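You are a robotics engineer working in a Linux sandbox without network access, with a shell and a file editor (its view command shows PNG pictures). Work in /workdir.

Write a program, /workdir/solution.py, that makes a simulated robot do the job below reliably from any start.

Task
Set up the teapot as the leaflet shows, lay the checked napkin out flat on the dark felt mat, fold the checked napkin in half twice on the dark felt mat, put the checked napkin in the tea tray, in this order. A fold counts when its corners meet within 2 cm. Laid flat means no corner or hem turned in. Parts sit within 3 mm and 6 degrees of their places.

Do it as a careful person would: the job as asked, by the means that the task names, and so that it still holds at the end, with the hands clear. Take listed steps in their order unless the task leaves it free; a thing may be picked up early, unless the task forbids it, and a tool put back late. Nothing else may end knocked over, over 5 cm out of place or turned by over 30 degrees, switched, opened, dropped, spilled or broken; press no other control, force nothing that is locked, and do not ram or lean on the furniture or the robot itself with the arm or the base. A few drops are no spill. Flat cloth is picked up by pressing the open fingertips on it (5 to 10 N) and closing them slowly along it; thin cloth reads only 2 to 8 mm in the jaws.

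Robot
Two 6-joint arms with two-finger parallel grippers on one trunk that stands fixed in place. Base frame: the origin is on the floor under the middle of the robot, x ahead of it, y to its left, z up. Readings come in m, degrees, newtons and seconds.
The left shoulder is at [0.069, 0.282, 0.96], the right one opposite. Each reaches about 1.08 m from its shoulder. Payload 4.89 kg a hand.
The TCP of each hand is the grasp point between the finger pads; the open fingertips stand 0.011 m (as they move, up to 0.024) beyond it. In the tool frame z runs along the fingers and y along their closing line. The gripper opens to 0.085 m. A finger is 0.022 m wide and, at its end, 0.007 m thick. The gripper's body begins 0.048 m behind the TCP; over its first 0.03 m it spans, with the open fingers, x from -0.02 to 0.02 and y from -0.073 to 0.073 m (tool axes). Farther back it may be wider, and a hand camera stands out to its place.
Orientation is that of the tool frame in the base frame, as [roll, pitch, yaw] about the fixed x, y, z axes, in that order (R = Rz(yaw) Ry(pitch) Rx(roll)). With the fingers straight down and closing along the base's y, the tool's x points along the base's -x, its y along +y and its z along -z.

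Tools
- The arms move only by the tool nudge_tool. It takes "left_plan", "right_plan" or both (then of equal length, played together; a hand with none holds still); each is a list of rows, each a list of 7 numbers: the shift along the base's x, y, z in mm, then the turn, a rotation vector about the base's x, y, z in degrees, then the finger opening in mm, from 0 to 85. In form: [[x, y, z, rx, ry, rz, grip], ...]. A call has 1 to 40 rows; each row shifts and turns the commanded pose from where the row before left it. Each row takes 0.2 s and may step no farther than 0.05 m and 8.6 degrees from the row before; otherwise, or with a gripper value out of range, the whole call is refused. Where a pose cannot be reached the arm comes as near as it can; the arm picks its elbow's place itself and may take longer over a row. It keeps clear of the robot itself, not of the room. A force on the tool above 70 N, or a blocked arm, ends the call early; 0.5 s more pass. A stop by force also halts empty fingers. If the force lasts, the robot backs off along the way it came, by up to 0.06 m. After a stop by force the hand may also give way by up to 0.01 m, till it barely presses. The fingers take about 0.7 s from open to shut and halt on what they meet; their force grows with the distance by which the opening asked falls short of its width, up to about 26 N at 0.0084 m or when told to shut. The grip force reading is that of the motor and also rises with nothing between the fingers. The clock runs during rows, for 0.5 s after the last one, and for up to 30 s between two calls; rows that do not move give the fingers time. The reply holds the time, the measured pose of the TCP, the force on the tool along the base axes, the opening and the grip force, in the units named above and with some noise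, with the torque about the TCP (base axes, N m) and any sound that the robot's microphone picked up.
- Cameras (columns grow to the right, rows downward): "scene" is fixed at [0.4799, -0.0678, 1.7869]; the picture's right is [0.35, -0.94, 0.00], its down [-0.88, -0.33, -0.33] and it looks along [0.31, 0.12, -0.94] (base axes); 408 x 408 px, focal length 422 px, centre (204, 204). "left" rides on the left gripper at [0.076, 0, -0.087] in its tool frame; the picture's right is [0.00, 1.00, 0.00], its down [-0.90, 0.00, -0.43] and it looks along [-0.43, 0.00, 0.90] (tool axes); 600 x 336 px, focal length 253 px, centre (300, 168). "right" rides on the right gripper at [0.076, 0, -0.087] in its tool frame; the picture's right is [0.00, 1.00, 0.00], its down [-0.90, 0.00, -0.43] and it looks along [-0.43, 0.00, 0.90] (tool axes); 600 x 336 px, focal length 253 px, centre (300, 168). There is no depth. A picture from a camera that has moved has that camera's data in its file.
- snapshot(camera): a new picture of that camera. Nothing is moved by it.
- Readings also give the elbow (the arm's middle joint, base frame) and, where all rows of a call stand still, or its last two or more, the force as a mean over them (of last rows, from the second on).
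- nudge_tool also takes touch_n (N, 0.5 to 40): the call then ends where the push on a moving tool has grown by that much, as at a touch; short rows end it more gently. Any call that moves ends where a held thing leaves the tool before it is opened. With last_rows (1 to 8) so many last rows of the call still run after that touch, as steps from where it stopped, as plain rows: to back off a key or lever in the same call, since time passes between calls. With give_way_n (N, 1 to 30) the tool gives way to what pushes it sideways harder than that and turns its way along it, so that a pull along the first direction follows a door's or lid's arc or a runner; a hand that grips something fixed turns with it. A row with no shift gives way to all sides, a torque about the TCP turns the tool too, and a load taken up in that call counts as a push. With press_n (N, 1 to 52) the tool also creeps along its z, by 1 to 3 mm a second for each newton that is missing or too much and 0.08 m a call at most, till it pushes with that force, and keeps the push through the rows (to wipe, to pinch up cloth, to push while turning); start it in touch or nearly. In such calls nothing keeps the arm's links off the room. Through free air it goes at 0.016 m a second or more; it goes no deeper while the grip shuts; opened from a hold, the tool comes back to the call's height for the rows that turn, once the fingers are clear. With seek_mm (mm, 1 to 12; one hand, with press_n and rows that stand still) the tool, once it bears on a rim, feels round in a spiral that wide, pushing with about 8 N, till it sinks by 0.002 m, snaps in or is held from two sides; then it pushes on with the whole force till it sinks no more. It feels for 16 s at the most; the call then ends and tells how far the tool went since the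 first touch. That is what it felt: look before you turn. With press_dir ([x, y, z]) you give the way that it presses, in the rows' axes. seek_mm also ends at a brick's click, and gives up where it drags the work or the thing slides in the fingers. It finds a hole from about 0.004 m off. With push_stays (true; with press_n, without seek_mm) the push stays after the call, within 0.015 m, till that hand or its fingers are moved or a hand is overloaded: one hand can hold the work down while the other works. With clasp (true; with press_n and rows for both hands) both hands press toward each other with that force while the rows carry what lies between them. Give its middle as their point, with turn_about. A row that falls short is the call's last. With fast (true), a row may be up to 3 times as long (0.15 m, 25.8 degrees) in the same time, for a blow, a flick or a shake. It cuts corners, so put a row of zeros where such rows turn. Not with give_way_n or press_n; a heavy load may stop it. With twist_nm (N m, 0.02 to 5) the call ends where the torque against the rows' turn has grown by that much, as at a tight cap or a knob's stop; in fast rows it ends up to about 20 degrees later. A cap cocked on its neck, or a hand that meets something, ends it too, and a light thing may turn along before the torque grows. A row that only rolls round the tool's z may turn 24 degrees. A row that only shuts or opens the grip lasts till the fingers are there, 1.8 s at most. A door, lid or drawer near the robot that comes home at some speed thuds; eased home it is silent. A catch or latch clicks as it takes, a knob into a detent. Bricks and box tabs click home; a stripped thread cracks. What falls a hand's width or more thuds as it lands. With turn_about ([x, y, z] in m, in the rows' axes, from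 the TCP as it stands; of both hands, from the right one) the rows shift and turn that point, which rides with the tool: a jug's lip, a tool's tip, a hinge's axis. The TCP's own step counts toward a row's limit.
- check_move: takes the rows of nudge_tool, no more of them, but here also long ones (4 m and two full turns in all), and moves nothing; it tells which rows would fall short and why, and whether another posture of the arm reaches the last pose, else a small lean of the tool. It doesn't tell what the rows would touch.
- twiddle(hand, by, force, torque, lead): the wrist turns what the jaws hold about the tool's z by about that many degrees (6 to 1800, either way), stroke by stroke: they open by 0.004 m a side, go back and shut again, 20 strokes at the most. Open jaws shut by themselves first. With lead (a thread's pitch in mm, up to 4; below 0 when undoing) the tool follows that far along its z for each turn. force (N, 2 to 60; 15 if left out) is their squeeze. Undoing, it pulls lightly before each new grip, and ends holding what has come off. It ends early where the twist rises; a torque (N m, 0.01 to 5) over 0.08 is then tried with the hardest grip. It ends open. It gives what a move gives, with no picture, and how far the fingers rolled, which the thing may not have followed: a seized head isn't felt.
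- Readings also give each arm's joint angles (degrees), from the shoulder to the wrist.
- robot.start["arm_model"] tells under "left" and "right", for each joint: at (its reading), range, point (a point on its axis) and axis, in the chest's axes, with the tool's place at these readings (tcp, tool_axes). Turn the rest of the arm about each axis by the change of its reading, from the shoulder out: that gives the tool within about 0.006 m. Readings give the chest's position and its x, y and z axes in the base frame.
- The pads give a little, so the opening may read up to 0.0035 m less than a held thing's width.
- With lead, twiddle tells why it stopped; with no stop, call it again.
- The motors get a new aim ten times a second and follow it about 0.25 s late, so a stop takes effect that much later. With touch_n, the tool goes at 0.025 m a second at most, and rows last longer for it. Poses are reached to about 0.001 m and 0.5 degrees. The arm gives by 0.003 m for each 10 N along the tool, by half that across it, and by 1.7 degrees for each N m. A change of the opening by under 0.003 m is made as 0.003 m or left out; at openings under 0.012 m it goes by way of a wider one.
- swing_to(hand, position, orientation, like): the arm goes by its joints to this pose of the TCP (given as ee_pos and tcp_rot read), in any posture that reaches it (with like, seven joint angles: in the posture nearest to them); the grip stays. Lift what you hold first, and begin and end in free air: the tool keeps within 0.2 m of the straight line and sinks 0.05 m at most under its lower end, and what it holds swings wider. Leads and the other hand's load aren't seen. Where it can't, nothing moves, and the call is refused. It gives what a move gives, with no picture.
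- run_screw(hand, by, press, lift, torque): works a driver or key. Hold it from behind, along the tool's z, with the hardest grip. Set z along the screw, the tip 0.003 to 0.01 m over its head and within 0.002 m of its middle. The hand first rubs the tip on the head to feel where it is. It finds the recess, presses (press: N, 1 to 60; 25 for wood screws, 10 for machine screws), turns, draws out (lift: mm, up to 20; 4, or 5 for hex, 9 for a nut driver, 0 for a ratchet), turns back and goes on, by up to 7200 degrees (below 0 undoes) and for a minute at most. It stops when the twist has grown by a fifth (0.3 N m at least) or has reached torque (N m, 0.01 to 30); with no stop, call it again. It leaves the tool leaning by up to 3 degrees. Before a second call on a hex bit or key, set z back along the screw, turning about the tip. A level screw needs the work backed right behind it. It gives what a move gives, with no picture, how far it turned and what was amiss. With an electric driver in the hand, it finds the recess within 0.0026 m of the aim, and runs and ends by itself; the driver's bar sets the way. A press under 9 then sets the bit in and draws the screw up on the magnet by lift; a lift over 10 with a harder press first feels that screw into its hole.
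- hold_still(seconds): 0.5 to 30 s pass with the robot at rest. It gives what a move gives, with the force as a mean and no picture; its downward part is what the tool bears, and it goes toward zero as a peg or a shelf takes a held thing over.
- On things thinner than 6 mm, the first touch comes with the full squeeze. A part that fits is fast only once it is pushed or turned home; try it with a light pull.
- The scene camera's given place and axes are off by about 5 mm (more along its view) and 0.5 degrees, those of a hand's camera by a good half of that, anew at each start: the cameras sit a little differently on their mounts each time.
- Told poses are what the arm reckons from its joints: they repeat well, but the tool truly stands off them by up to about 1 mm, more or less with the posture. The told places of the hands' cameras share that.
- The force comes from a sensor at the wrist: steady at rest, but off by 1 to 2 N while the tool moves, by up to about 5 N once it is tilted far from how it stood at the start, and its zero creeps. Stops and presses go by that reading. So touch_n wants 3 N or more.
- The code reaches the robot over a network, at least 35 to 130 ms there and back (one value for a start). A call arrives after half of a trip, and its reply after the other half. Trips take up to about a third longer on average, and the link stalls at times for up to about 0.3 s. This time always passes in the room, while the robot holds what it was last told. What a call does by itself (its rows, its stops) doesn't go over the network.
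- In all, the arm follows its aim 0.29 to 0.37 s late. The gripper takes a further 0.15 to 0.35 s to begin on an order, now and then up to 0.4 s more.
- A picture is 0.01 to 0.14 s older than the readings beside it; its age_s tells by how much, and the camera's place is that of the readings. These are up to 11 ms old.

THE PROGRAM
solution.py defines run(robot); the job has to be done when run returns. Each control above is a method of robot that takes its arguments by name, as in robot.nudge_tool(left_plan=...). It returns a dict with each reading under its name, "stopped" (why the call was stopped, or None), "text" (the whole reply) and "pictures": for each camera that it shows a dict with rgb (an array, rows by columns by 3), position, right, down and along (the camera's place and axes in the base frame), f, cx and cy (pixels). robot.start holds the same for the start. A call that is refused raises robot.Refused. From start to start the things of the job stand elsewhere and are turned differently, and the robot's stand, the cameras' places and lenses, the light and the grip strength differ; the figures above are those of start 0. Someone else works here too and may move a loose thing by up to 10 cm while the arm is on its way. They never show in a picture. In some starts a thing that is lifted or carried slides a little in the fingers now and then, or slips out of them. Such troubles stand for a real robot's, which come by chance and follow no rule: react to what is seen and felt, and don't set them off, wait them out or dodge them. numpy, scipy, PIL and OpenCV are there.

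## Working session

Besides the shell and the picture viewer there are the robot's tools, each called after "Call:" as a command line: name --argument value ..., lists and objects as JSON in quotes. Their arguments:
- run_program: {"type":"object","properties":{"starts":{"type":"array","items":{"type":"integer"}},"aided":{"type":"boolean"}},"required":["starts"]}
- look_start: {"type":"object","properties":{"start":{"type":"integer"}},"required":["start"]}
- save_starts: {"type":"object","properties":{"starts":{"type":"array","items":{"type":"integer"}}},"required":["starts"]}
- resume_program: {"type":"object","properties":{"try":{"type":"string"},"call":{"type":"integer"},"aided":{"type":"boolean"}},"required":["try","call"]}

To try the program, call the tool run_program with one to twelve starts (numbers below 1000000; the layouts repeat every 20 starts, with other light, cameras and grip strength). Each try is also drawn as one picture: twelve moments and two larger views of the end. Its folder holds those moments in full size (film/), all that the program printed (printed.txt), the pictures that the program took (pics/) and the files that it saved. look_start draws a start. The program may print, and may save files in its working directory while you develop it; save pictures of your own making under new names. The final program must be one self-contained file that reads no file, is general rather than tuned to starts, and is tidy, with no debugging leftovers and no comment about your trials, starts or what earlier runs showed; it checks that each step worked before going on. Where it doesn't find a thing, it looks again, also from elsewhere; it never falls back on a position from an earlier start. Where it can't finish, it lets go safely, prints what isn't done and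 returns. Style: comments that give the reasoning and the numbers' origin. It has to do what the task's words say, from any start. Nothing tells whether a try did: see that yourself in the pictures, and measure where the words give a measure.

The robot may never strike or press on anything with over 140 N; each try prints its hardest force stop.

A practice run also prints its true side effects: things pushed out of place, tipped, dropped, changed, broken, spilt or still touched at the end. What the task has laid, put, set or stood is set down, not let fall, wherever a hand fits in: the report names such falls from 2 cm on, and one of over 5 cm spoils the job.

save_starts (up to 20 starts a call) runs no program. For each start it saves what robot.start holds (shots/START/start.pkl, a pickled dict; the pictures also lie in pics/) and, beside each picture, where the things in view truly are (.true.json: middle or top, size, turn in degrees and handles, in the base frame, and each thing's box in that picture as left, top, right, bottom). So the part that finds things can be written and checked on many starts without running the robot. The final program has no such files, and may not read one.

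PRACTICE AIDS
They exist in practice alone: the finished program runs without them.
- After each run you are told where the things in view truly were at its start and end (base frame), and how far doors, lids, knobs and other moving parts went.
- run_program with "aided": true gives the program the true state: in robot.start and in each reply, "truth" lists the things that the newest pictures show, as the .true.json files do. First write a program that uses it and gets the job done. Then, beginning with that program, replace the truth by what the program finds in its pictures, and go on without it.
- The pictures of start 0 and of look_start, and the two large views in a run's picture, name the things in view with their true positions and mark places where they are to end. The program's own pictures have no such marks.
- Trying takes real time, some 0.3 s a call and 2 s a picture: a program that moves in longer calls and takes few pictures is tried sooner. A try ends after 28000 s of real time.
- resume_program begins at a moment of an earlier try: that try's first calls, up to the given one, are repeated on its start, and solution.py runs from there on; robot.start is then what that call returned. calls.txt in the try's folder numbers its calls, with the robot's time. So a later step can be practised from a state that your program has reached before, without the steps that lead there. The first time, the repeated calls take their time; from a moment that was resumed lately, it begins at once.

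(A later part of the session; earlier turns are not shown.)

View /workdir/v/a.png

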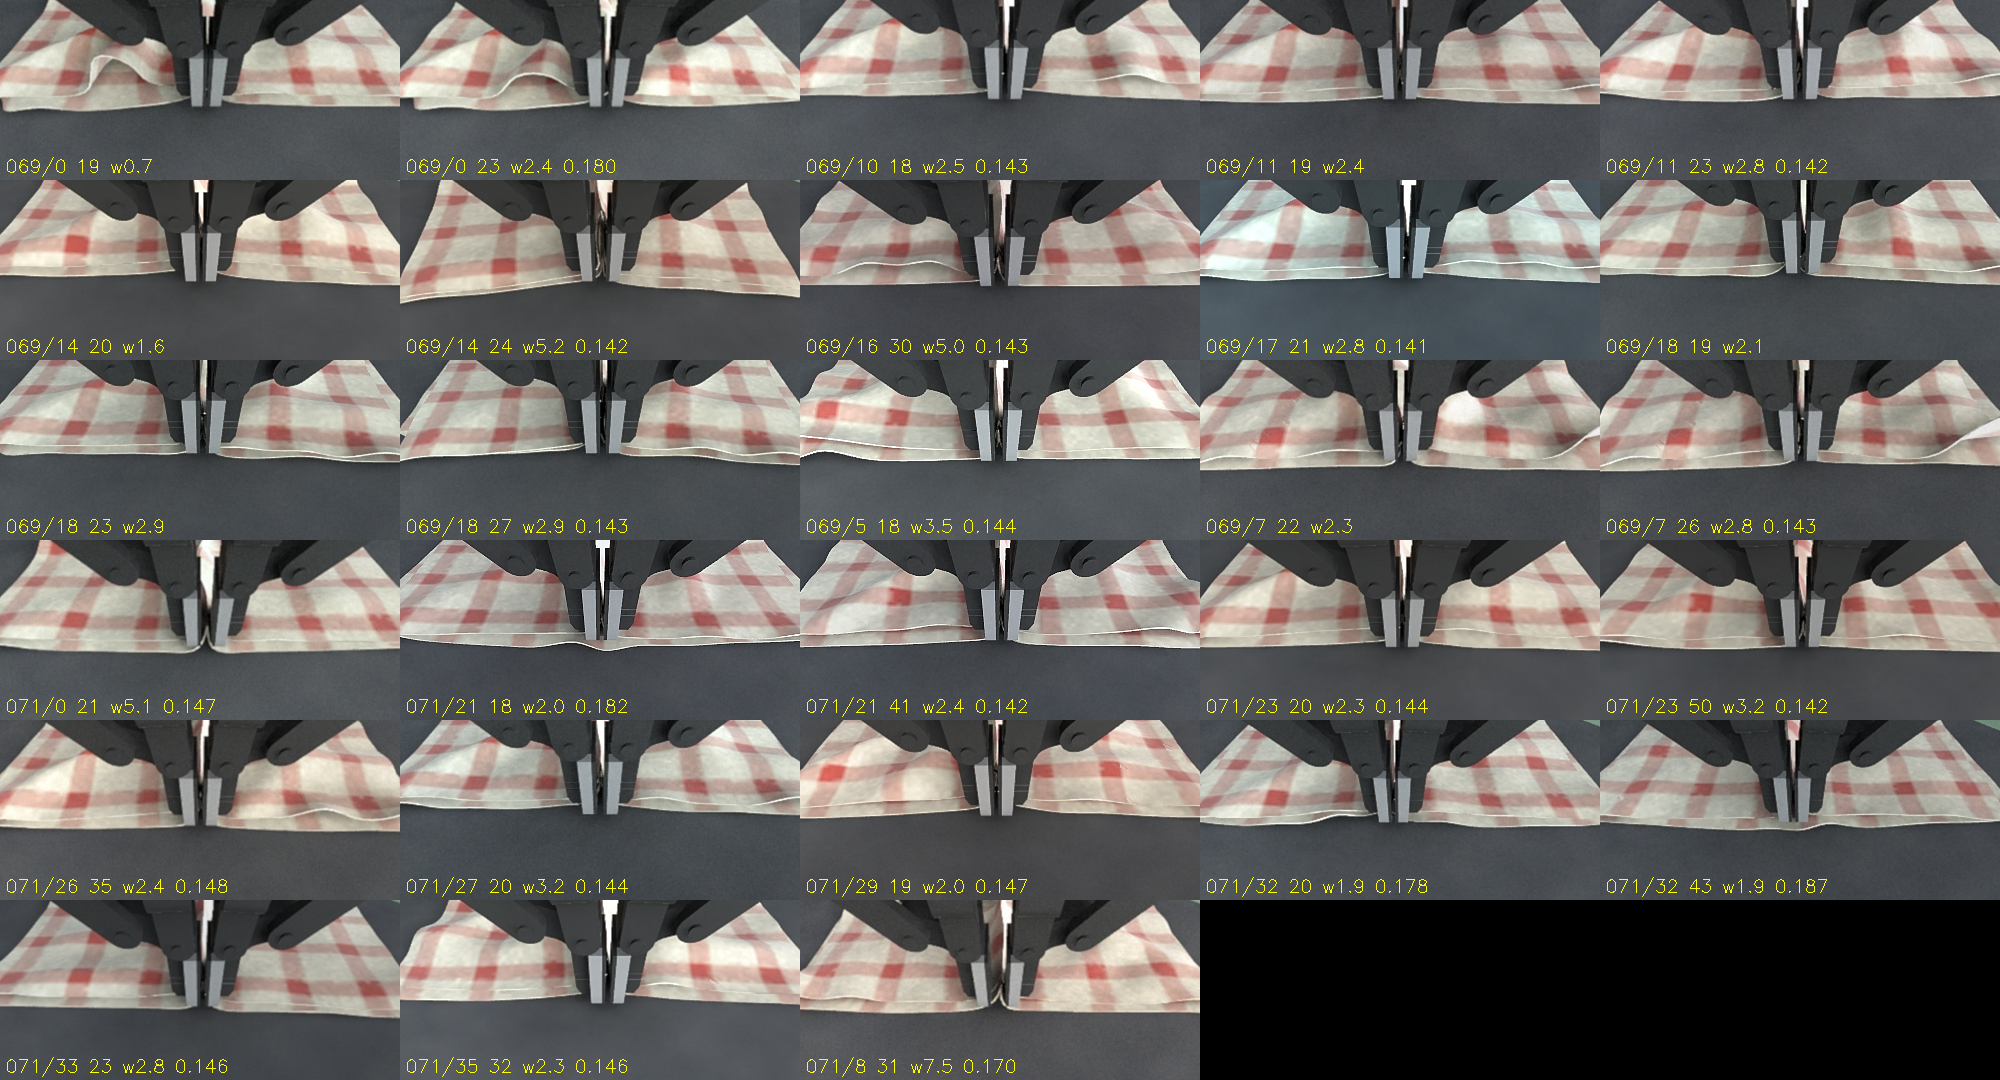

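```bash
cd /workdir/dev; ls; wc -l p*.py; cat p6_napkin.py
```

```text
base0.py
brief.py
c1.py
c10.py
c11.py
c12.py
c13.py
c14.py
c15.py
c16.py
c17.py
c18.py
c19.py
c2.py
c20.py
c21.py
c22.py
c23.py
c24.py
c25.py
c26.py
c27.py
c28.py
c29.py
c3.py
c30.py
c31.py
c32.py
c33.py
c34.py
c35.py
c36.py
c37.py
c38.py
c39.py
c4.py
c40.py
c41.py
c42.py
c43.py
c44.py
c45.py
c5.py
c6.py
c7.py
c8.py
c9.py
cal0.py
cal1.py
cv.py
cx.py
cy.py
dbg.py
e1.py
e2.py
e3.py
e4.py
e5.py
e6.py
e7.py
e8.py
e9.py
f2.py
fing.py
fing2.py
g1.py
kin.py
last.sh
lib.py
log.sh
looks.sh
m1.py
m2.py
meas.py
meas2.py
mk.sh
mont.py
mount0.pkl
off.py
p1_core.py
p2_things.py
p3_table.py
p4_tea.py
p5_sheet.py
p6_napkin.py
par0.pkl
segs.pkl
show.sh
side.py
t1.py
t10.py
t11.py
t2.py
t20.py
t21.py
t22.py
t3.py
t4.py
t5.py
t6.py
t7.py
t8.py
t9.py
tl.py
tri.py
u1.py
u2.py
u3.py
u4.py
u5.py
u6.py
u7.py
u8.py
   496 p1_core.py
   232 p2_things.py
   204 p3_table.py
   345 p4_tea.py
   140 p5_sheet.py
   559 p6_napkin.py
  1976 total


# ---------------------------------------------------------------- handling the napkin

class Setback(Exception):
    """The napkin got away or does not lie as it should; it is put down and looked at anew."""


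# Pinches at a corner, tried in turn: (opening in mm, distance from the tip, push in N).
BITES = (42, 34 * MM, 7), (50, 44 * MM, 9), (46, 36 * MM, 10)
DEEP_BITES = (42, 60 * MM, 7), (48, 64 * MM, 9), (42, 45 * MM, 10)  # the fingers touch only the top layer


def tips(hand):
    return hand.pose.out((0, 0, tip_reach(hand.opening)))


def tilted(pose, degrees, yaw):
    """A shut tool's pose swung about its fingertips, so that they point `degrees` more toward `yaw`."""
    tip = pose.out((0, 0, tip_reach(0)))
    R = turned(-degrees * toward(yaw + 90)) @ pose.R
    return Pose(tip - tip_reach(0) * R[:, 2], R)


class Napkin:
    """Flattens, folds and stows the napkin.

    A grip on cloth bears under 3 N, so nothing is pulled taut by force: the hands keep to
    distances that the cloth is known to span.
    """

    def __init__(self, table):
        self.table, self.rig = table, table.rig
        self.left, self.right = self.hands = table.rig.hands
        self.mat = table.place[MAT]
        # Which way the open side of the first fold faces, so that both hands reach for both folds.
        self.slant = 49 - 68 * self.mat.p[1]
        self.layered = False   # whether its corners may lie on one another
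        self.stubborn = False  # whether stroking has failed to open it

    # -- looking

    def sheet(self, view, middle, radius, hand=None):
        low = np.maximum(middle[:2] - radius, (self.table.front, -np.inf))
        high = np.minimum(middle[:2] + radius, (self.mat.p[0] + (MAT_HALF + 70) * MM, np.inf))
        return Sheet(view, low, high, self.table.ground(middle, hand) + 2 * MM)

    def find(self):
        """Where the napkin lies, from the scene camera or else from the hands' cameras."""
        self.table.park()
        sheet = self.sheet(self.table.scene(), self.mat.p, 0.75)
        for aside in (0, 0.35, -0.3):
            if not sheet.found:
                sheet = self.look(self.mat.p + (0, aside, 0))
        if not sheet.found:
            raise Stuck("the napkin is not to be seen")
        return sheet.middle

    def look(self, middle, height=0.44, hand=None):
        """The napkin from above; the fingers leave 0.8 times the camera's height free."""
        def pose(lean):
            eye = at(middle, self.mat.p[2] + height) - height * np.tan(np.radians(16 + lean)) * toward(0)
            return tool(eye - tool((0, 0, 0), 0, lean).out(CAMERA.p), 0, lean)

        if hand is None:
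            hand = max(self.hands, key=lambda hand: hand.slack(pose(0)))
            self.table.park(*(other for other in self.hands if other is not hand))
        hand.grip = OPEN
        self.table.travel(hand, reachable(hand, map(pose, (-8, 0, 10, 20))))
        hand.set_grip(OPEN)
        sheet = self.sheet(hand.view(), middle, 0.35, hand)
        seen("look", sheet)
        return sheet

    def survey(self):
        sheet = self.look(self.find())
        if not sheet.found:
            raise Setback("the napkin is not where it was")
        return sheet

    # -- gripping

    def holds(self, hand):
        """Empty jaws read 0, a pinched single layer about 2 mm."""
        return hand.grip == 0 and hand.opening > 1.0

    def on_cloth(self, hand, point, span, yaw, lean):
        """The pose with the fingertips round `point` and their lowest edge on what the cloth lies on."""
        return tips_at(at(point, self.table.ground(point, hand) + 11 * MM * abs(np.sin(np.radians(lean)))), span, yaw, lean)

    def lower(self, poses):
        """Brings the fingertips to 4 mm over their places, from where press_n takes over."""
        self.rig.go({hand: [pose.raised(max(hand.pose.p[2] - pose.p[2], 0.05)), pose.raised(0.04)]
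                     for hand, pose in poses.items()})
        self.rig.go({hand: [pose.raised(4 * MM)] for hand, pose in poses.items()}, speed=0.08, rest=1)

    def pinch_pose(self, hand, point, yaw, span):
        """The most upright pose with the open fingertips round `point` that the hand reaches, or None."""
        azimuth = heading(point - hand.base) + 10 * hand.side
        yaw = azimuth + np.clip(wrap(yaw - azimuth), -150, 150)  # the wrist's stop
        away = 1 if abs(yaw - azimuth) < 90 else -1
        for lean in range(0, 31, 5):
            pose = self.on_cloth(hand, point, span, yaw, away * lean)
            if hand.reaches(pose, pose.raised(0.08)) and \
                    self.table.clearance(pose.out(gripper_points(span)), self.table.posts()) > 3 * MM:
                return pose
        return None

    def pinch(self, poses, span, press=7.0, still=None):
        """Presses the open fingertips on the cloth and closes them along it.

        `still` gives for a hand the direction of the finger that is to stay where it is. The
        last 17 mm are closed lifted: fingers that rub on the felt never reach their full squeeze.
        """
        self.rig.set_grips({hand: span for hand in poses})
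        self.lower(poses)
        widths = np.linspace(span, 17, int((span - 17) / 4) + 1)
        plans = {}
        for hand, pose in poses.items():
            drift = unit(at(pose.R[:, 1], 0)) * np.sign(pose.R[:, 1] @ still[hand]) * np.linalg.norm(still[hand]) if still else np.zeros(3)
            plans[hand] = [[0] * 6 + [span]] * 5 + [[*drift * (widths[0] - widths[1]) / 2, 0, 0, 0, width]
                                                    for width in widths[1:]] + [[0] * 6 + [17]] * 3
            hand.grip = 0
        self.rig.nudge(plans, press_n=press, press_dir=[0, 0, -1])
        self.rig.nudge({hand: [[0, 0, 4, 0, 0, 0, 17], [0] * 6 + [17]] for hand in poses})
        return self.shut(*poses)

    def unpinch(self, hands, span):
        """A pinch played backward: it spreads the ridge out again."""
        self.rig.nudge({hand: [[0] * 7] * 5 + [[0] * 6 + [width] for width in (*range(13, span, 4), span, span)]
                        for hand in hands}, press_n=4, press_dir=[0, 0, -1])
        for hand in hands:
            hand.grip = span
        self.rig.go({hand: [backed(hand.pose, 0.06)] for hand in hands}, speed=0.1)

    def shut(self, *hands):
        """Tells whether each hand has cloth in its jaws."""
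        for _ in range(2):  # the jaws may start late, and a call ends early when one hand comes up empty
            self.rig.nudge({hand: [[0] * 7] * 2 for hand in hands})
        note("shut", [(hand.name, round(hand.opening, 1), self.rig.reading[hand.name + "_gripper_force"]) for hand in hands])
        return all(map(self.holds, hands))

    def take_corner(self, hand, corner, bites, slack=None):
        """Pinches a corner into a ridge along its diagonal, after a look from close by. Returns the
        corner and how far inside it the hand holds.

        `slack` points along a hem that the other hand holds: the finger on that side stays put.
        That corner lies on another, and only the upper one is wanted: two read over 2.6 mm.
        A bite that reads under 1.55 mm does not bear the napkin's weight for long.
        """
        for span, inset, press in bites:
            pose = self.pinch_pose(hand, corner.p + inset * corner.inward, heading(corner.inward), span)
            if pose is None:
                break
            hand.set_grip(OPEN)
            self.table.travel(hand, pose.raised(0.08))
            sheet = self.sheet(hand.view(), corner.p, 0.12, hand)
            seen("close", sheet)
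            near = [other for other in sheet.corners() if apart(other.p, corner.p) < 0.03] if sheet.found else []
            if near:
                corner = max(near, key=lambda other: other.score - apart(other.p, corner.p) / 0.03)
            elif sheet.values(sheet.mask, (corner.p + inset * corner.inward)[None])[0] < 0.5:
                break
            pose = self.pinch_pose(hand, corner.p + inset * corner.inward, heading(corner.inward), span) or pose
            if self.pinch({hand: pose}, span, press, None if slack is None else {hand: unit(slack)}) \
                    and hand.opening > 1.55 and (slack is None or hand.opening < 2.6):
                return corner, inset
            self.let_go(hand)
        raise Setback("a corner could not be pinched up")

    def carry(self, paths, speed=0.12, **how):
        """Moves the hands that hold the napkin, and makes sure that they still do."""
        for hand, path in paths.items():
            if not hand.reaches(*path, spare=0):
                note("REACH", hand.name, [round(hand.slack(p), 3) for p in path])
        stopped = self.rig.go(paths, speed=speed, rest=1, **how)
        if stopped or not all(self.holds(hand) for hand in paths):
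            note("lost", stopped, [hand.opening for hand in self.hands])
            raise Setback("the napkin slipped")

    def let_go(self, *hands, opening=40):
        self.rig.nudge({hand: [[0] * 6 + [width] for width in (*range(14, opening, 7), opening, opening)] for hand in hands})
        for hand in hands:
            hand.grip = opening
        self.rig.go({hand: [backed(hand.pose, 0.06)] for hand in hands}, speed=0.08)

    def put_down(self):
        """Sets down whatever the hands still hold, over the mat's left half, and lets go."""
        holding = [hand for hand in self.hands if self.holds(hand)]
        idle = [hand for hand in self.hands if hand not in holding]
        if idle:
            self.let_go(*idle)
            self.table.park(*idle)
        for hand in holding if len(holding) == 1 and tips(holding[0])[2] > self.mat.p[2] + 0.03 else ():
            low = tips_at(at(self.mat.p + (-0.08, 0.06, 0), self.table.level[hand] + 0.02), 0, yaw_and_swing(hand.pose)[0])
            hand.go(low.moved(0.04 * toward(0)).raised(max(hand.pose.p[2] - low.p[2], 0.2)), low, speed=0.12)
        if len(holding) == 2:
            self.rig.go({hand: [hand.pose.raised(min(0, self.mat.p[2] + 0.02 - tips(hand)[2]))] for hand in holding}, speed=0.08)
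        if holding:
            self.let_go(*holding)

    # -- laying it flat

    def drag(self, poses, shifts, press):
        """Presses the fingertips on the cloth and draws them along, all hands in step. The pads
        grip the cloth better than what lies under it does, so it goes along until it is taut."""
        self.lower(poses)
        count = int(max(np.linalg.norm(shift) for shift in shifts.values()) / (8 * MM)) + 4
        rest = {hand: [[0] * 6 + [hand.grip]] for hand in poses}
        self.rig.nudge({hand: rest[hand] * 5 + [[*at(shift, 0) / MM / count, 0, 0, 0, hand.grip]] * count + rest[hand]
                        for hand, shift in shifts.items()}, press_n=press, press_dir=[0, 0, -1])
        self.rig.go({hand: [hand.pose.raised(0.05)] for hand in poses}, speed=0.1)

    def along(self, hand, line):
        """The most upright poses of the shut fingertips at the two ends of a line on the cloth."""
        for lean in range(0, 46, 5):
            start, end = (self.on_cloth(hand, point, 0, heading(line[1] - hand.base), lean) for point in line)
            if hand.reaches(start, end, start.raised(0.05), end.raised(0.05)):
                break
        return start, end

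    def stroke(self, lines):
        """Draws the shut fingertips along each hand's line."""
        for hand in lines:
            hand.grip = 0
        self.drag({hand: self.along(hand, line)[0] for hand, line in lines.items()},
                  {hand: end - start for hand, (start, end) in lines.items()}, 4)

    def sweep(self, corners):
        """Each hand brushes outward over its corner, 2 mm above the felt. That lays back a tip that
        is turned in or stands up."""
        paths = {}
        for hand, corner in corners.items():
            line = [corner.p + inset * corner.inward for inset in (0.035, -0.02)]
            paths[hand] = [pose.raised(2 * MM) for pose in self.along(hand, line)]
            hand.grip = 0
        self.lower({hand: start for hand, (start, _) in paths.items()})
        self.rig.go(paths, speed=0.025, rest=1)
        self.rig.go({hand: [end.raised(0.05)] for hand, (_, end) in paths.items()}, speed=0.1)

    def is_open(self, sheet):
        """A full square on the mat; a turned-in hem leaves a gap between the outline and its corners."""
        corners = sheet.square()
        ring = (np.array([corners[k].p[:2] for k in (0, 1, 3, 2)]) / MM).astype(np.float32)
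        gap = max(cv2.pointPolygonTest(ring, tuple(point), True) for point in sheet.outline[::3, :2] / MM) * MM
        inside = np.abs(self.mat.into(sheet.outline)[:, :2]).max() < MAT_HALF * MM
        note("flat?", sheet.share, gap, inside, [int(100 * c.score) for c in corners], [int(sheet.bluntness(c) / MM) for c in corners], sheet.cut.sum())
        return sheet.share > 0.965 and gap < 13 * MM and inside

    def flatten(self):
        sheet = self.survey()
        if sheet.share < 0.9 or self.stubborn:
            self.stubborn = False
            self.take_hem(sheet)
            self.lay()
            sheet = self.look(self.mat.p)
        swept = 0
        # Each stroke has to open it further, else it only presses creases into what is folded.
        for way, least in zip((-1, 1) * 3, (0.55, 0.7, 0.88, 0.93, 0.94, 0.95)):
            if not sheet.found or sheet.share < least:
                break
            # A tip that stands up hardly shows from above, so all four are brushed at least once.
            while sheet.share > 0.945 and swept < 2 and (not swept or max(map(sheet.bluntness, sheet.square())) > 7 * MM):
                corners = sheet.square()
                for pair in corners[:2], corners[2:]:
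                    self.sweep(dict(zip(self.hands, pair)))
                sheet, swept = self.look(sheet.middle), swept + 1
            if self.is_open(sheet) and max(map(sheet.bluntness, sheet.square())) < 12 * MM:
                return sheet
            sheet = self.look(self.smooth(sheet, way))
< truncated lines 392-415 >
...eeper
        note("smooth", way, yaw, lack, frame.p, [b - a for a, b in lines.values()])
        self.stroke(lines)
        return frame.p

    def gets_at(self, hand, corner):
        return self.pinch_pose(hand, corner.p + 0.034 * corner.inward, heading(corner.inward), 42) is not None

    def farthest(self, hand, near, *held):
        """Looks round `near` for the corner that lies farthest from the held points."""
        sheet = self.look(near, 0.34, hand)
        if not sheet.found:
            raise Setback("the napkin is not where it was laid")
        return sheet.extreme(np.min([np.linalg.norm((sheet.outline - point)[:, :2], axis=1) for point in held], axis=0))

    def take_hem(self, sheet):
        """Gets two neighbouring corners of a crumpled napkin into the hands.

        Drawn out by one corner it makes a kite, whose tail is the opposite corner. Hung from
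        both it makes a triangle, whose tip is a neighbour of each.
        """
        left, right = self.hands
        corners = [corner for corner in sheet.corners() if self.gets_at(left, corner)]
        if not corners:
            self.fetch(sheet)
        self.table.park(right)
        # What sticks out farthest is more often a corner than a fold.
        corner = max(corners, key=lambda corner: corner.score + apart(corner.p, sheet.middle) / 0.3)
        _, inset = self.take_corner(left, corner, DEEP_BITES if self.layered else BITES)
        self.draw_out()
        head = tips(left)
        tail = self.farthest(right, head - 0.29 * toward(90), head)
        note("kite", apart(tail.p, head), inset, tail.score)
        # From one corner the kite is 33 to 38 cm long, from two corners or a hem 31 cm at the most.
        self.layered = apart(tail.p, head) + inset < 0.32
        if self.layered:
            raise Setback("what was taken for a corner was none")
        self.carry({left: [left.pose.moved(-0.02 * toward(90))]})
        tail, other = self.take_corner(right, tail, BITES)
        # The tips hang 18 cm down. They touch at a flat angle and trail for as far again; else
        # the lower one stays turned under, and pinching the upper one creases it for good.
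        self.hang(0, min(apart(tail.p, head) + 0.02, np.sqrt(2) * NAPKIN - inset - 0.012) - other, 0.02,
                  [(-0.05, 0.23, 10), (0.17, 0.23, 30)], [(0.15, 0.2, 30), (0.04, 0.145, 25), (-0.13, 0.04, 5), (-0.175, 0.012, 0)])
        ends = tips(left), tips(right)
        self.let_go(left)
        tip = self.farthest(left, np.mean(ends, axis=0) + 0.13 * toward(0), *ends)
        note("tip", apart(tip.p, ends[1]), apart(tip.p, ends[0]), tip.score)
        if apart(tip.p, ends[1]) < 0.19:
            raise Setback("it did not open into a triangle")
        self.carry({right: [right.pose.moved(0.015 * unit(at(tip.p - ends[1], 0)))]})
        self.take_corner(left, tip, BITES[1:] * 2, ends[1] - tip.p)

    def fetch(self, sheet):
        """Brings the napkin onto the mat from where the left hand cannot get at it."""
        inner = ndimage.distance_transform_edt(sheet.mask)
        point = sheet.points(np.argwhere(inner == inner.max()))[0]
        for hand in self.right, self.left:
            pose = self.pinch_pose(hand, point, heading(point - hand.base), 55)
            if pose:
                self.table.park(*(other for other in self.hands if other is not hand))
                self.table.travel(hand, pose.raised(0.08))
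                if self.pinch({hand: pose}, 55):
                    self.carry({hand: [hand.pose.moved((-0.05, 0, 0.25))]})
                raise Setback("the napkin lay out of reach")
        raise Stuck("no hand reaches the napkin")

    def draw_out(self):
        """Hangs the napkin from the left hand and lays it along the table's front, its head to the left."""
        hand = self.left

        def pose(y, height, tilt):
            point = (self.table.front + 0.13, hand.base[1] + y, self.table.level[hand] + height)
            return tips_at(point, 0, -90, tilt)

        start, top = hand.pose, pose(-0.52, 0.4, 28)
        middle = between(start, pose(-0.3, 0.4, 0), [0.6])[0].raised(0.15)
        middle = reachable(hand, (middle.moved(back * unit(at(hand.base - middle.p, 0))) for back in np.arange(0, 0.2, 0.02)))
        self.carry({hand: [start.raised(0.08), middle, top]})
        self.carry({hand: [pose(-0.5, 0.36, 28), pose(-0.36, 0.27, 20), pose(-0.17, 0.05, 20), pose(-0.08, 0.015, 20)]})

    def hang(self, splay, spacing, aside, *legs):
        """Lifts the napkin with both hands and takes it through the stops of `legs`: x from the
        mat's middle, height, and how far the fingers tilt away from the robot at the least.

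        splay: by how much the pinched ridges point toward the robot rather than at each other.
        """
        def pose(hand, x, height, least):
            point = at(self.mat.p + (x, aside + hand.side * spacing / 2, 0), self.table.level[hand] + height)
            return reachable(hand, (tilted(tips_at(point, 0, -hand.side * (90 + splay)), tilt, 0) for tilt in range(least, 70, 5)))

        inward = unit(at(tips(self.right) - tips(self.left), 0)) * 0.008
        self.carry({hand: [hand.pose.moved(hand.side * inward + 0.06 * UP)] for hand in self.hands}, speed=0.08)
        for leg in legs:
            self.carry({hand: [pose(hand, *stop) for stop in leg] for hand in self.hands})
            snap("hang", "scene")

    def lay(self):
        """Lets the napkin hang down in front of the table and draws it up over the edge, so that
        nothing can get turned under. With the fingers nearly level the pinched ridges point down,
        and it hangs open."""
        self.hang(45, min(apart(tips(self.left), tips(self.right)) + 0.01, 0.21), 0, [(-0.1, 0.2, 30), (-0.17, 0.31, 65), (-0.26, 0.3, 65)],
                  [(-0.26, 0.14, 60), (-0.13, 0.09, 55), (-0.02, 0.055, 45), (0.08, 0.03, 35), (0.12, 0.012, 25)])
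        self.let_go(*self.hands, opening=22)

    # -- folding

    def drape(self, middle, yaw):
        """Lifts the ridge that the hands hold, so that the two halves hang against each other, and
        lays them round `middle`, trailing toward `yaw`."""
        ends = [tips(hand) for hand in self.hands]
        bar = upright(np.mean(ends, axis=0), heading(ends[0] - ends[1]) - 90)
        holds = {hand: bar.inverse() @ hand.pose.raised(bar.p[2] - end[2]) for hand, end in zip(self.hands, ends)}

        def pose(hand, place, x, height, least):
            frame = upright(at(place.p, self.table.level[hand]), place.yaw)
            return reachable(hand, (frame @ Pose((x, 0, height), turned([0, -tilt, 0])) @ holds[hand]
                                    for tilt in range(least, 61, 5)))

        def through(place, *stops):
            self.carry({hand: [pose(hand, place, *stop) for stop in stops] for hand in self.hands}, speed=0.1)

        through(bar, (0, 0.06, 0))
        through(upright((bar.p + middle) / 2, (bar.yaw + yaw) / 2), (0.02, 0.16, 15))
        through(upright(middle, yaw), (0.125, 0.135, 40))
        snap("drape", "scene")
        # The hems hang 11 to 12.5 cm down. They meet the felt sliding, or a curled tip would get turned under.
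        through(upright(middle, yaw), (0.12, 0.127, 40), (0.06, 0.11, 42), (-0.025, 0.025, 50), (-0.05, 0.01, 50))
        self.slip_out(*self.hands)

    def slip_out(self, *hands):
        """The lower fingers lie under the fold: they stay down while the jaws open, then slide out."""
        for hand in hands:
            hand.grip = 16
        self.rig.go({hand: [hand.pose.raised(6 * MM)] for hand in hands}, rest=4)
        self.rig.go({hand: [backed(hand.pose, 0.04)] for hand in hands}, speed=0.05)
        self.rig.go({hand: [hand.pose.raised(0.07)] for hand in hands})

    def folded(self, middle, length, width, height):
        """Looks at the folded napkin. Layers that are off by d widen its outline by d / 2 or more."""
        sheet = self.look(middle, height)
        if not sheet.found or sheet.cut.any():
            sheet = self.survey()
        frame, half = sheet.box()
        note("folded?", half * 2, sheet.share, frame.yaw, frame.p)
        if not np.all(np.abs(2 * half - (width, length) - 4 * MM) < 14 * MM) or sheet.share < 0.93 * length * width / NAPKIN ** 2:
            raise Setback("the corners do not meet")
        return sheet

    def fold_once(self, sheet):
        """Pinches the middles of the side hems. The fold is laid aslant, so that the hands can
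        stand side by side along the next one."""
        corners = np.array([corner.p for corner in sheet.square()])
        ends = (corners[:2] + corners[2:]) / 2
        poses = {hand: self.pinch_pose(hand, end + 0.018 * unit(other - end), heading(other - end), 45)
                 for hand, end, other in zip(self.hands, ends, ends[::-1])}
        for hand, pose in poses.items():
            self.table.travel(hand, pose.raised(0.1))
        self.layered = True
        if not self.pinch(poses, 45):
            raise Setback("a hem could not be pinched up")
        middle = self.mat.p + (-0.02, 0.02 - 0.05 * self.mat.p[1], 0)
        self.drape(middle, self.slant)
        return self.folded(middle, NAPKIN, NAPKIN / 2, 0.36)

    def on_edge(self, hand, point, yaw, span, lean, inset):
        """The pose that puts the fingertips' lowest edge `inset` inside the napkin's edge near
        `point`, after a look from close by."""
        edge = upright(point, yaw)
        pose = self.on_cloth(hand, edge.out((inset + 11 * MM * np.cos(np.radians(lean)), 0, 0)), span, yaw, lean)
        hand.set_grip(OPEN)
        self.table.travel(hand, reachable(hand, (tilted(backed(pose, 0.06), tilt, 0) for tilt in range(0, 21, 5))))
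        close = self.sheet(hand.view(), point, 0.06, hand)
        seen("close", close)
        x, y, _ = edge.into(close.outline).T if close.found else np.zeros((3, 0))
        under = (np.abs(x) < 0.018) & (np.abs(np.abs(y) - span * MM / 2) < 0.006)
        if not under.any():
            raise Setback("the napkin is not where it was")
        note("edge", hand.name, np.percentile(x[under], [0, 50, 100]) / MM)
        return pose.moved(np.median(x[under]) * edge.R[:, 0])

    def fold_twice(self, sheet):
        """Fingertips on top move only the top layer. So that is first drawn back a little; then
        the left fingertips bear on the lower layer's hem, and the top layer rides along."""
        for back, inset in (10, -1), (4, 0):
            frame, half = sheet.box()
            across = frame.R[:, 0] * np.sign(frame.R[:, 0] @ toward(self.slant))
            fold, hem = frame.p - half[0] * across, frame.p + half[0] * across
            pose = self.pinch_pose(self.right, fold + 0.035 * across, heading(across), 70)
            self.table.park(self.left)
            self.right.set_grip(70)
            self.table.travel(self.right, pose.raised(0.05))
            self.drag({self.right: pose}, {self.right: -back * MM * across}, 3)
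            poses = {self.right: self.on_edge(self.right, fold, heading(across), 48, 10, 1 * MM),
                     self.left: self.on_edge(self.left, hem, heading(-across), 48, 13, inset * MM)}
            if self.pinch(poses, 48, press=5):
                snap("f2", "left", "right")
                # The nearer to the robot's middle line, the better both hands reach.
                middle = self.mat.p - (0, 0.045 + 0.3 * self.mat.p[1], 0)
                self.drape(middle, 0)
                return self.folded(middle, NAPKIN / 2, NAPKIN / 2, 0.3)
            snap("f2no", "left", "right")
            self.unpinch(self.hands, 48)
            sheet = self.folded(sheet.middle, NAPKIN, NAPKIN / 2, 0.36)
        raise Setback("the two layers could not be pinched up together")

    # -- into the tray

    def take_fold(self, sheet, span, tilt, depth):
        """Turns the fold's edge up between the jaws, which so hold all four layers as they lie.

        The near finger runs along the felt until it is `depth` mm past the edge. The far one stays
        6 mm up: if it bore on the fold, that would lie flat and pass under the near one.
        """
        hand = self.right
        frame = upright(sheet.box()[0].p, wrap(sheet.box()[0].yaw, 90))
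        x, y, _ = frame.into(sheet.outline).T
        edge = x[np.abs(y - 0.02) < 0.012].min()  # toward the loose corners, where the layers can shift
        inset = span / 2 - 6
        point = at(frame.out((edge + inset * MM, 0.02, 0)), self.table.level[hand] + 5 * MM)
        pose = tips_at(point, span, frame.yaw - 90, 0, tilt)
        self.table.park(self.left)
        hand.set_grip(span)
        self.table.travel(hand, pose.raised(0.05))
        hand.go(pose.raised(4 * MM), speed=0.08, rest=1)
        self.rig.nudge({hand: [[0] * 6 + [span]] * 6}, press_n=3, press_dir=[0, 0, -1])
        way = (depth - inset) * frame.R[:, 0]
        self.rig.nudge({hand: [[0, 0, 0.3, 0, 0, 0, span], [*0.6 * way, 0, 0, 0, 13], [0] * 6 + [13]]})
        snap("nip", "right")
        self.rig.nudge({hand: [[*0.4 * way + 0.3 * UP, 0, 0, 0, 0], [0] * 7]})
        hand.grip = 0
        self.rig.nudge({hand: [[0, 0, 3, 0, 0, 0, 0]]})  # on the felt, empty jaws may stall as if they held it
        return self.shut(hand) and hand.opening > 3  # all layers read 4 to 7 mm, the outer one alone 2 mm

    def stow(self, sheet):
        """Draws the napkin round and over the tray's rim by its fold. The loose corners trail all
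        the way, so none gets turned under."""
        hand, tray = self.right, self.table.place[TRAY].p
        for bite in (32, 11, 15), (37, 8, 20), (40, 14, 24), (40, 5, 28):
            if self.take_fold(sheet, *bite):
                break
            self.let_go(hand, opening=20)
            sheet = self.folded(sheet.middle, NAPKIN / 2, NAPKIN / 2, 0.3)
        else:
            raise Setback("the folded napkin could not be taken up")
        start = tips(hand)

        def stop(origin, x, y, height, yaw):
            return tips_at(at(origin + (x, y, 0), self.table.ground(tray, hand) + height), 0, yaw - 90, 0, 40)

        self.carry({hand: [stop(start, -0.012, 0, 0.007, 0)]}, speed=0.06)
        self.carry({hand: [stop(start, -0.035, -0.01, 0.014, 8), stop(start, -0.055, -0.06, 0.02, 35),
                           stop(tray, -0.105, 0.15, 0.04, 75)]}, speed=0.06)
        snap("stow", "right")
        self.carry({hand: [stop(tray, -0.09, 0.03, 0.035, 90), stop(tray, -0.085, -0.025, 0.025, 92),
                           stop(tray, -0.085, -0.052, 0.009, 92)]}, speed=0.06)
        self.slip_out(hand)
        self.folded(tray + (-0.07, 0, 0), NAPKIN / 2, NAPKIN / 2, 0.28)

    def finish(self):
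        for _ in range(14):
            try:
                return self.stow(self.fold_twice(self.fold_once(self.flatten())))
            except Setback as setback:
                print("starting on the napkin again:", setback)
                self.put_down()
        raise Stuck("the napkin is not folded and in the tray")
```

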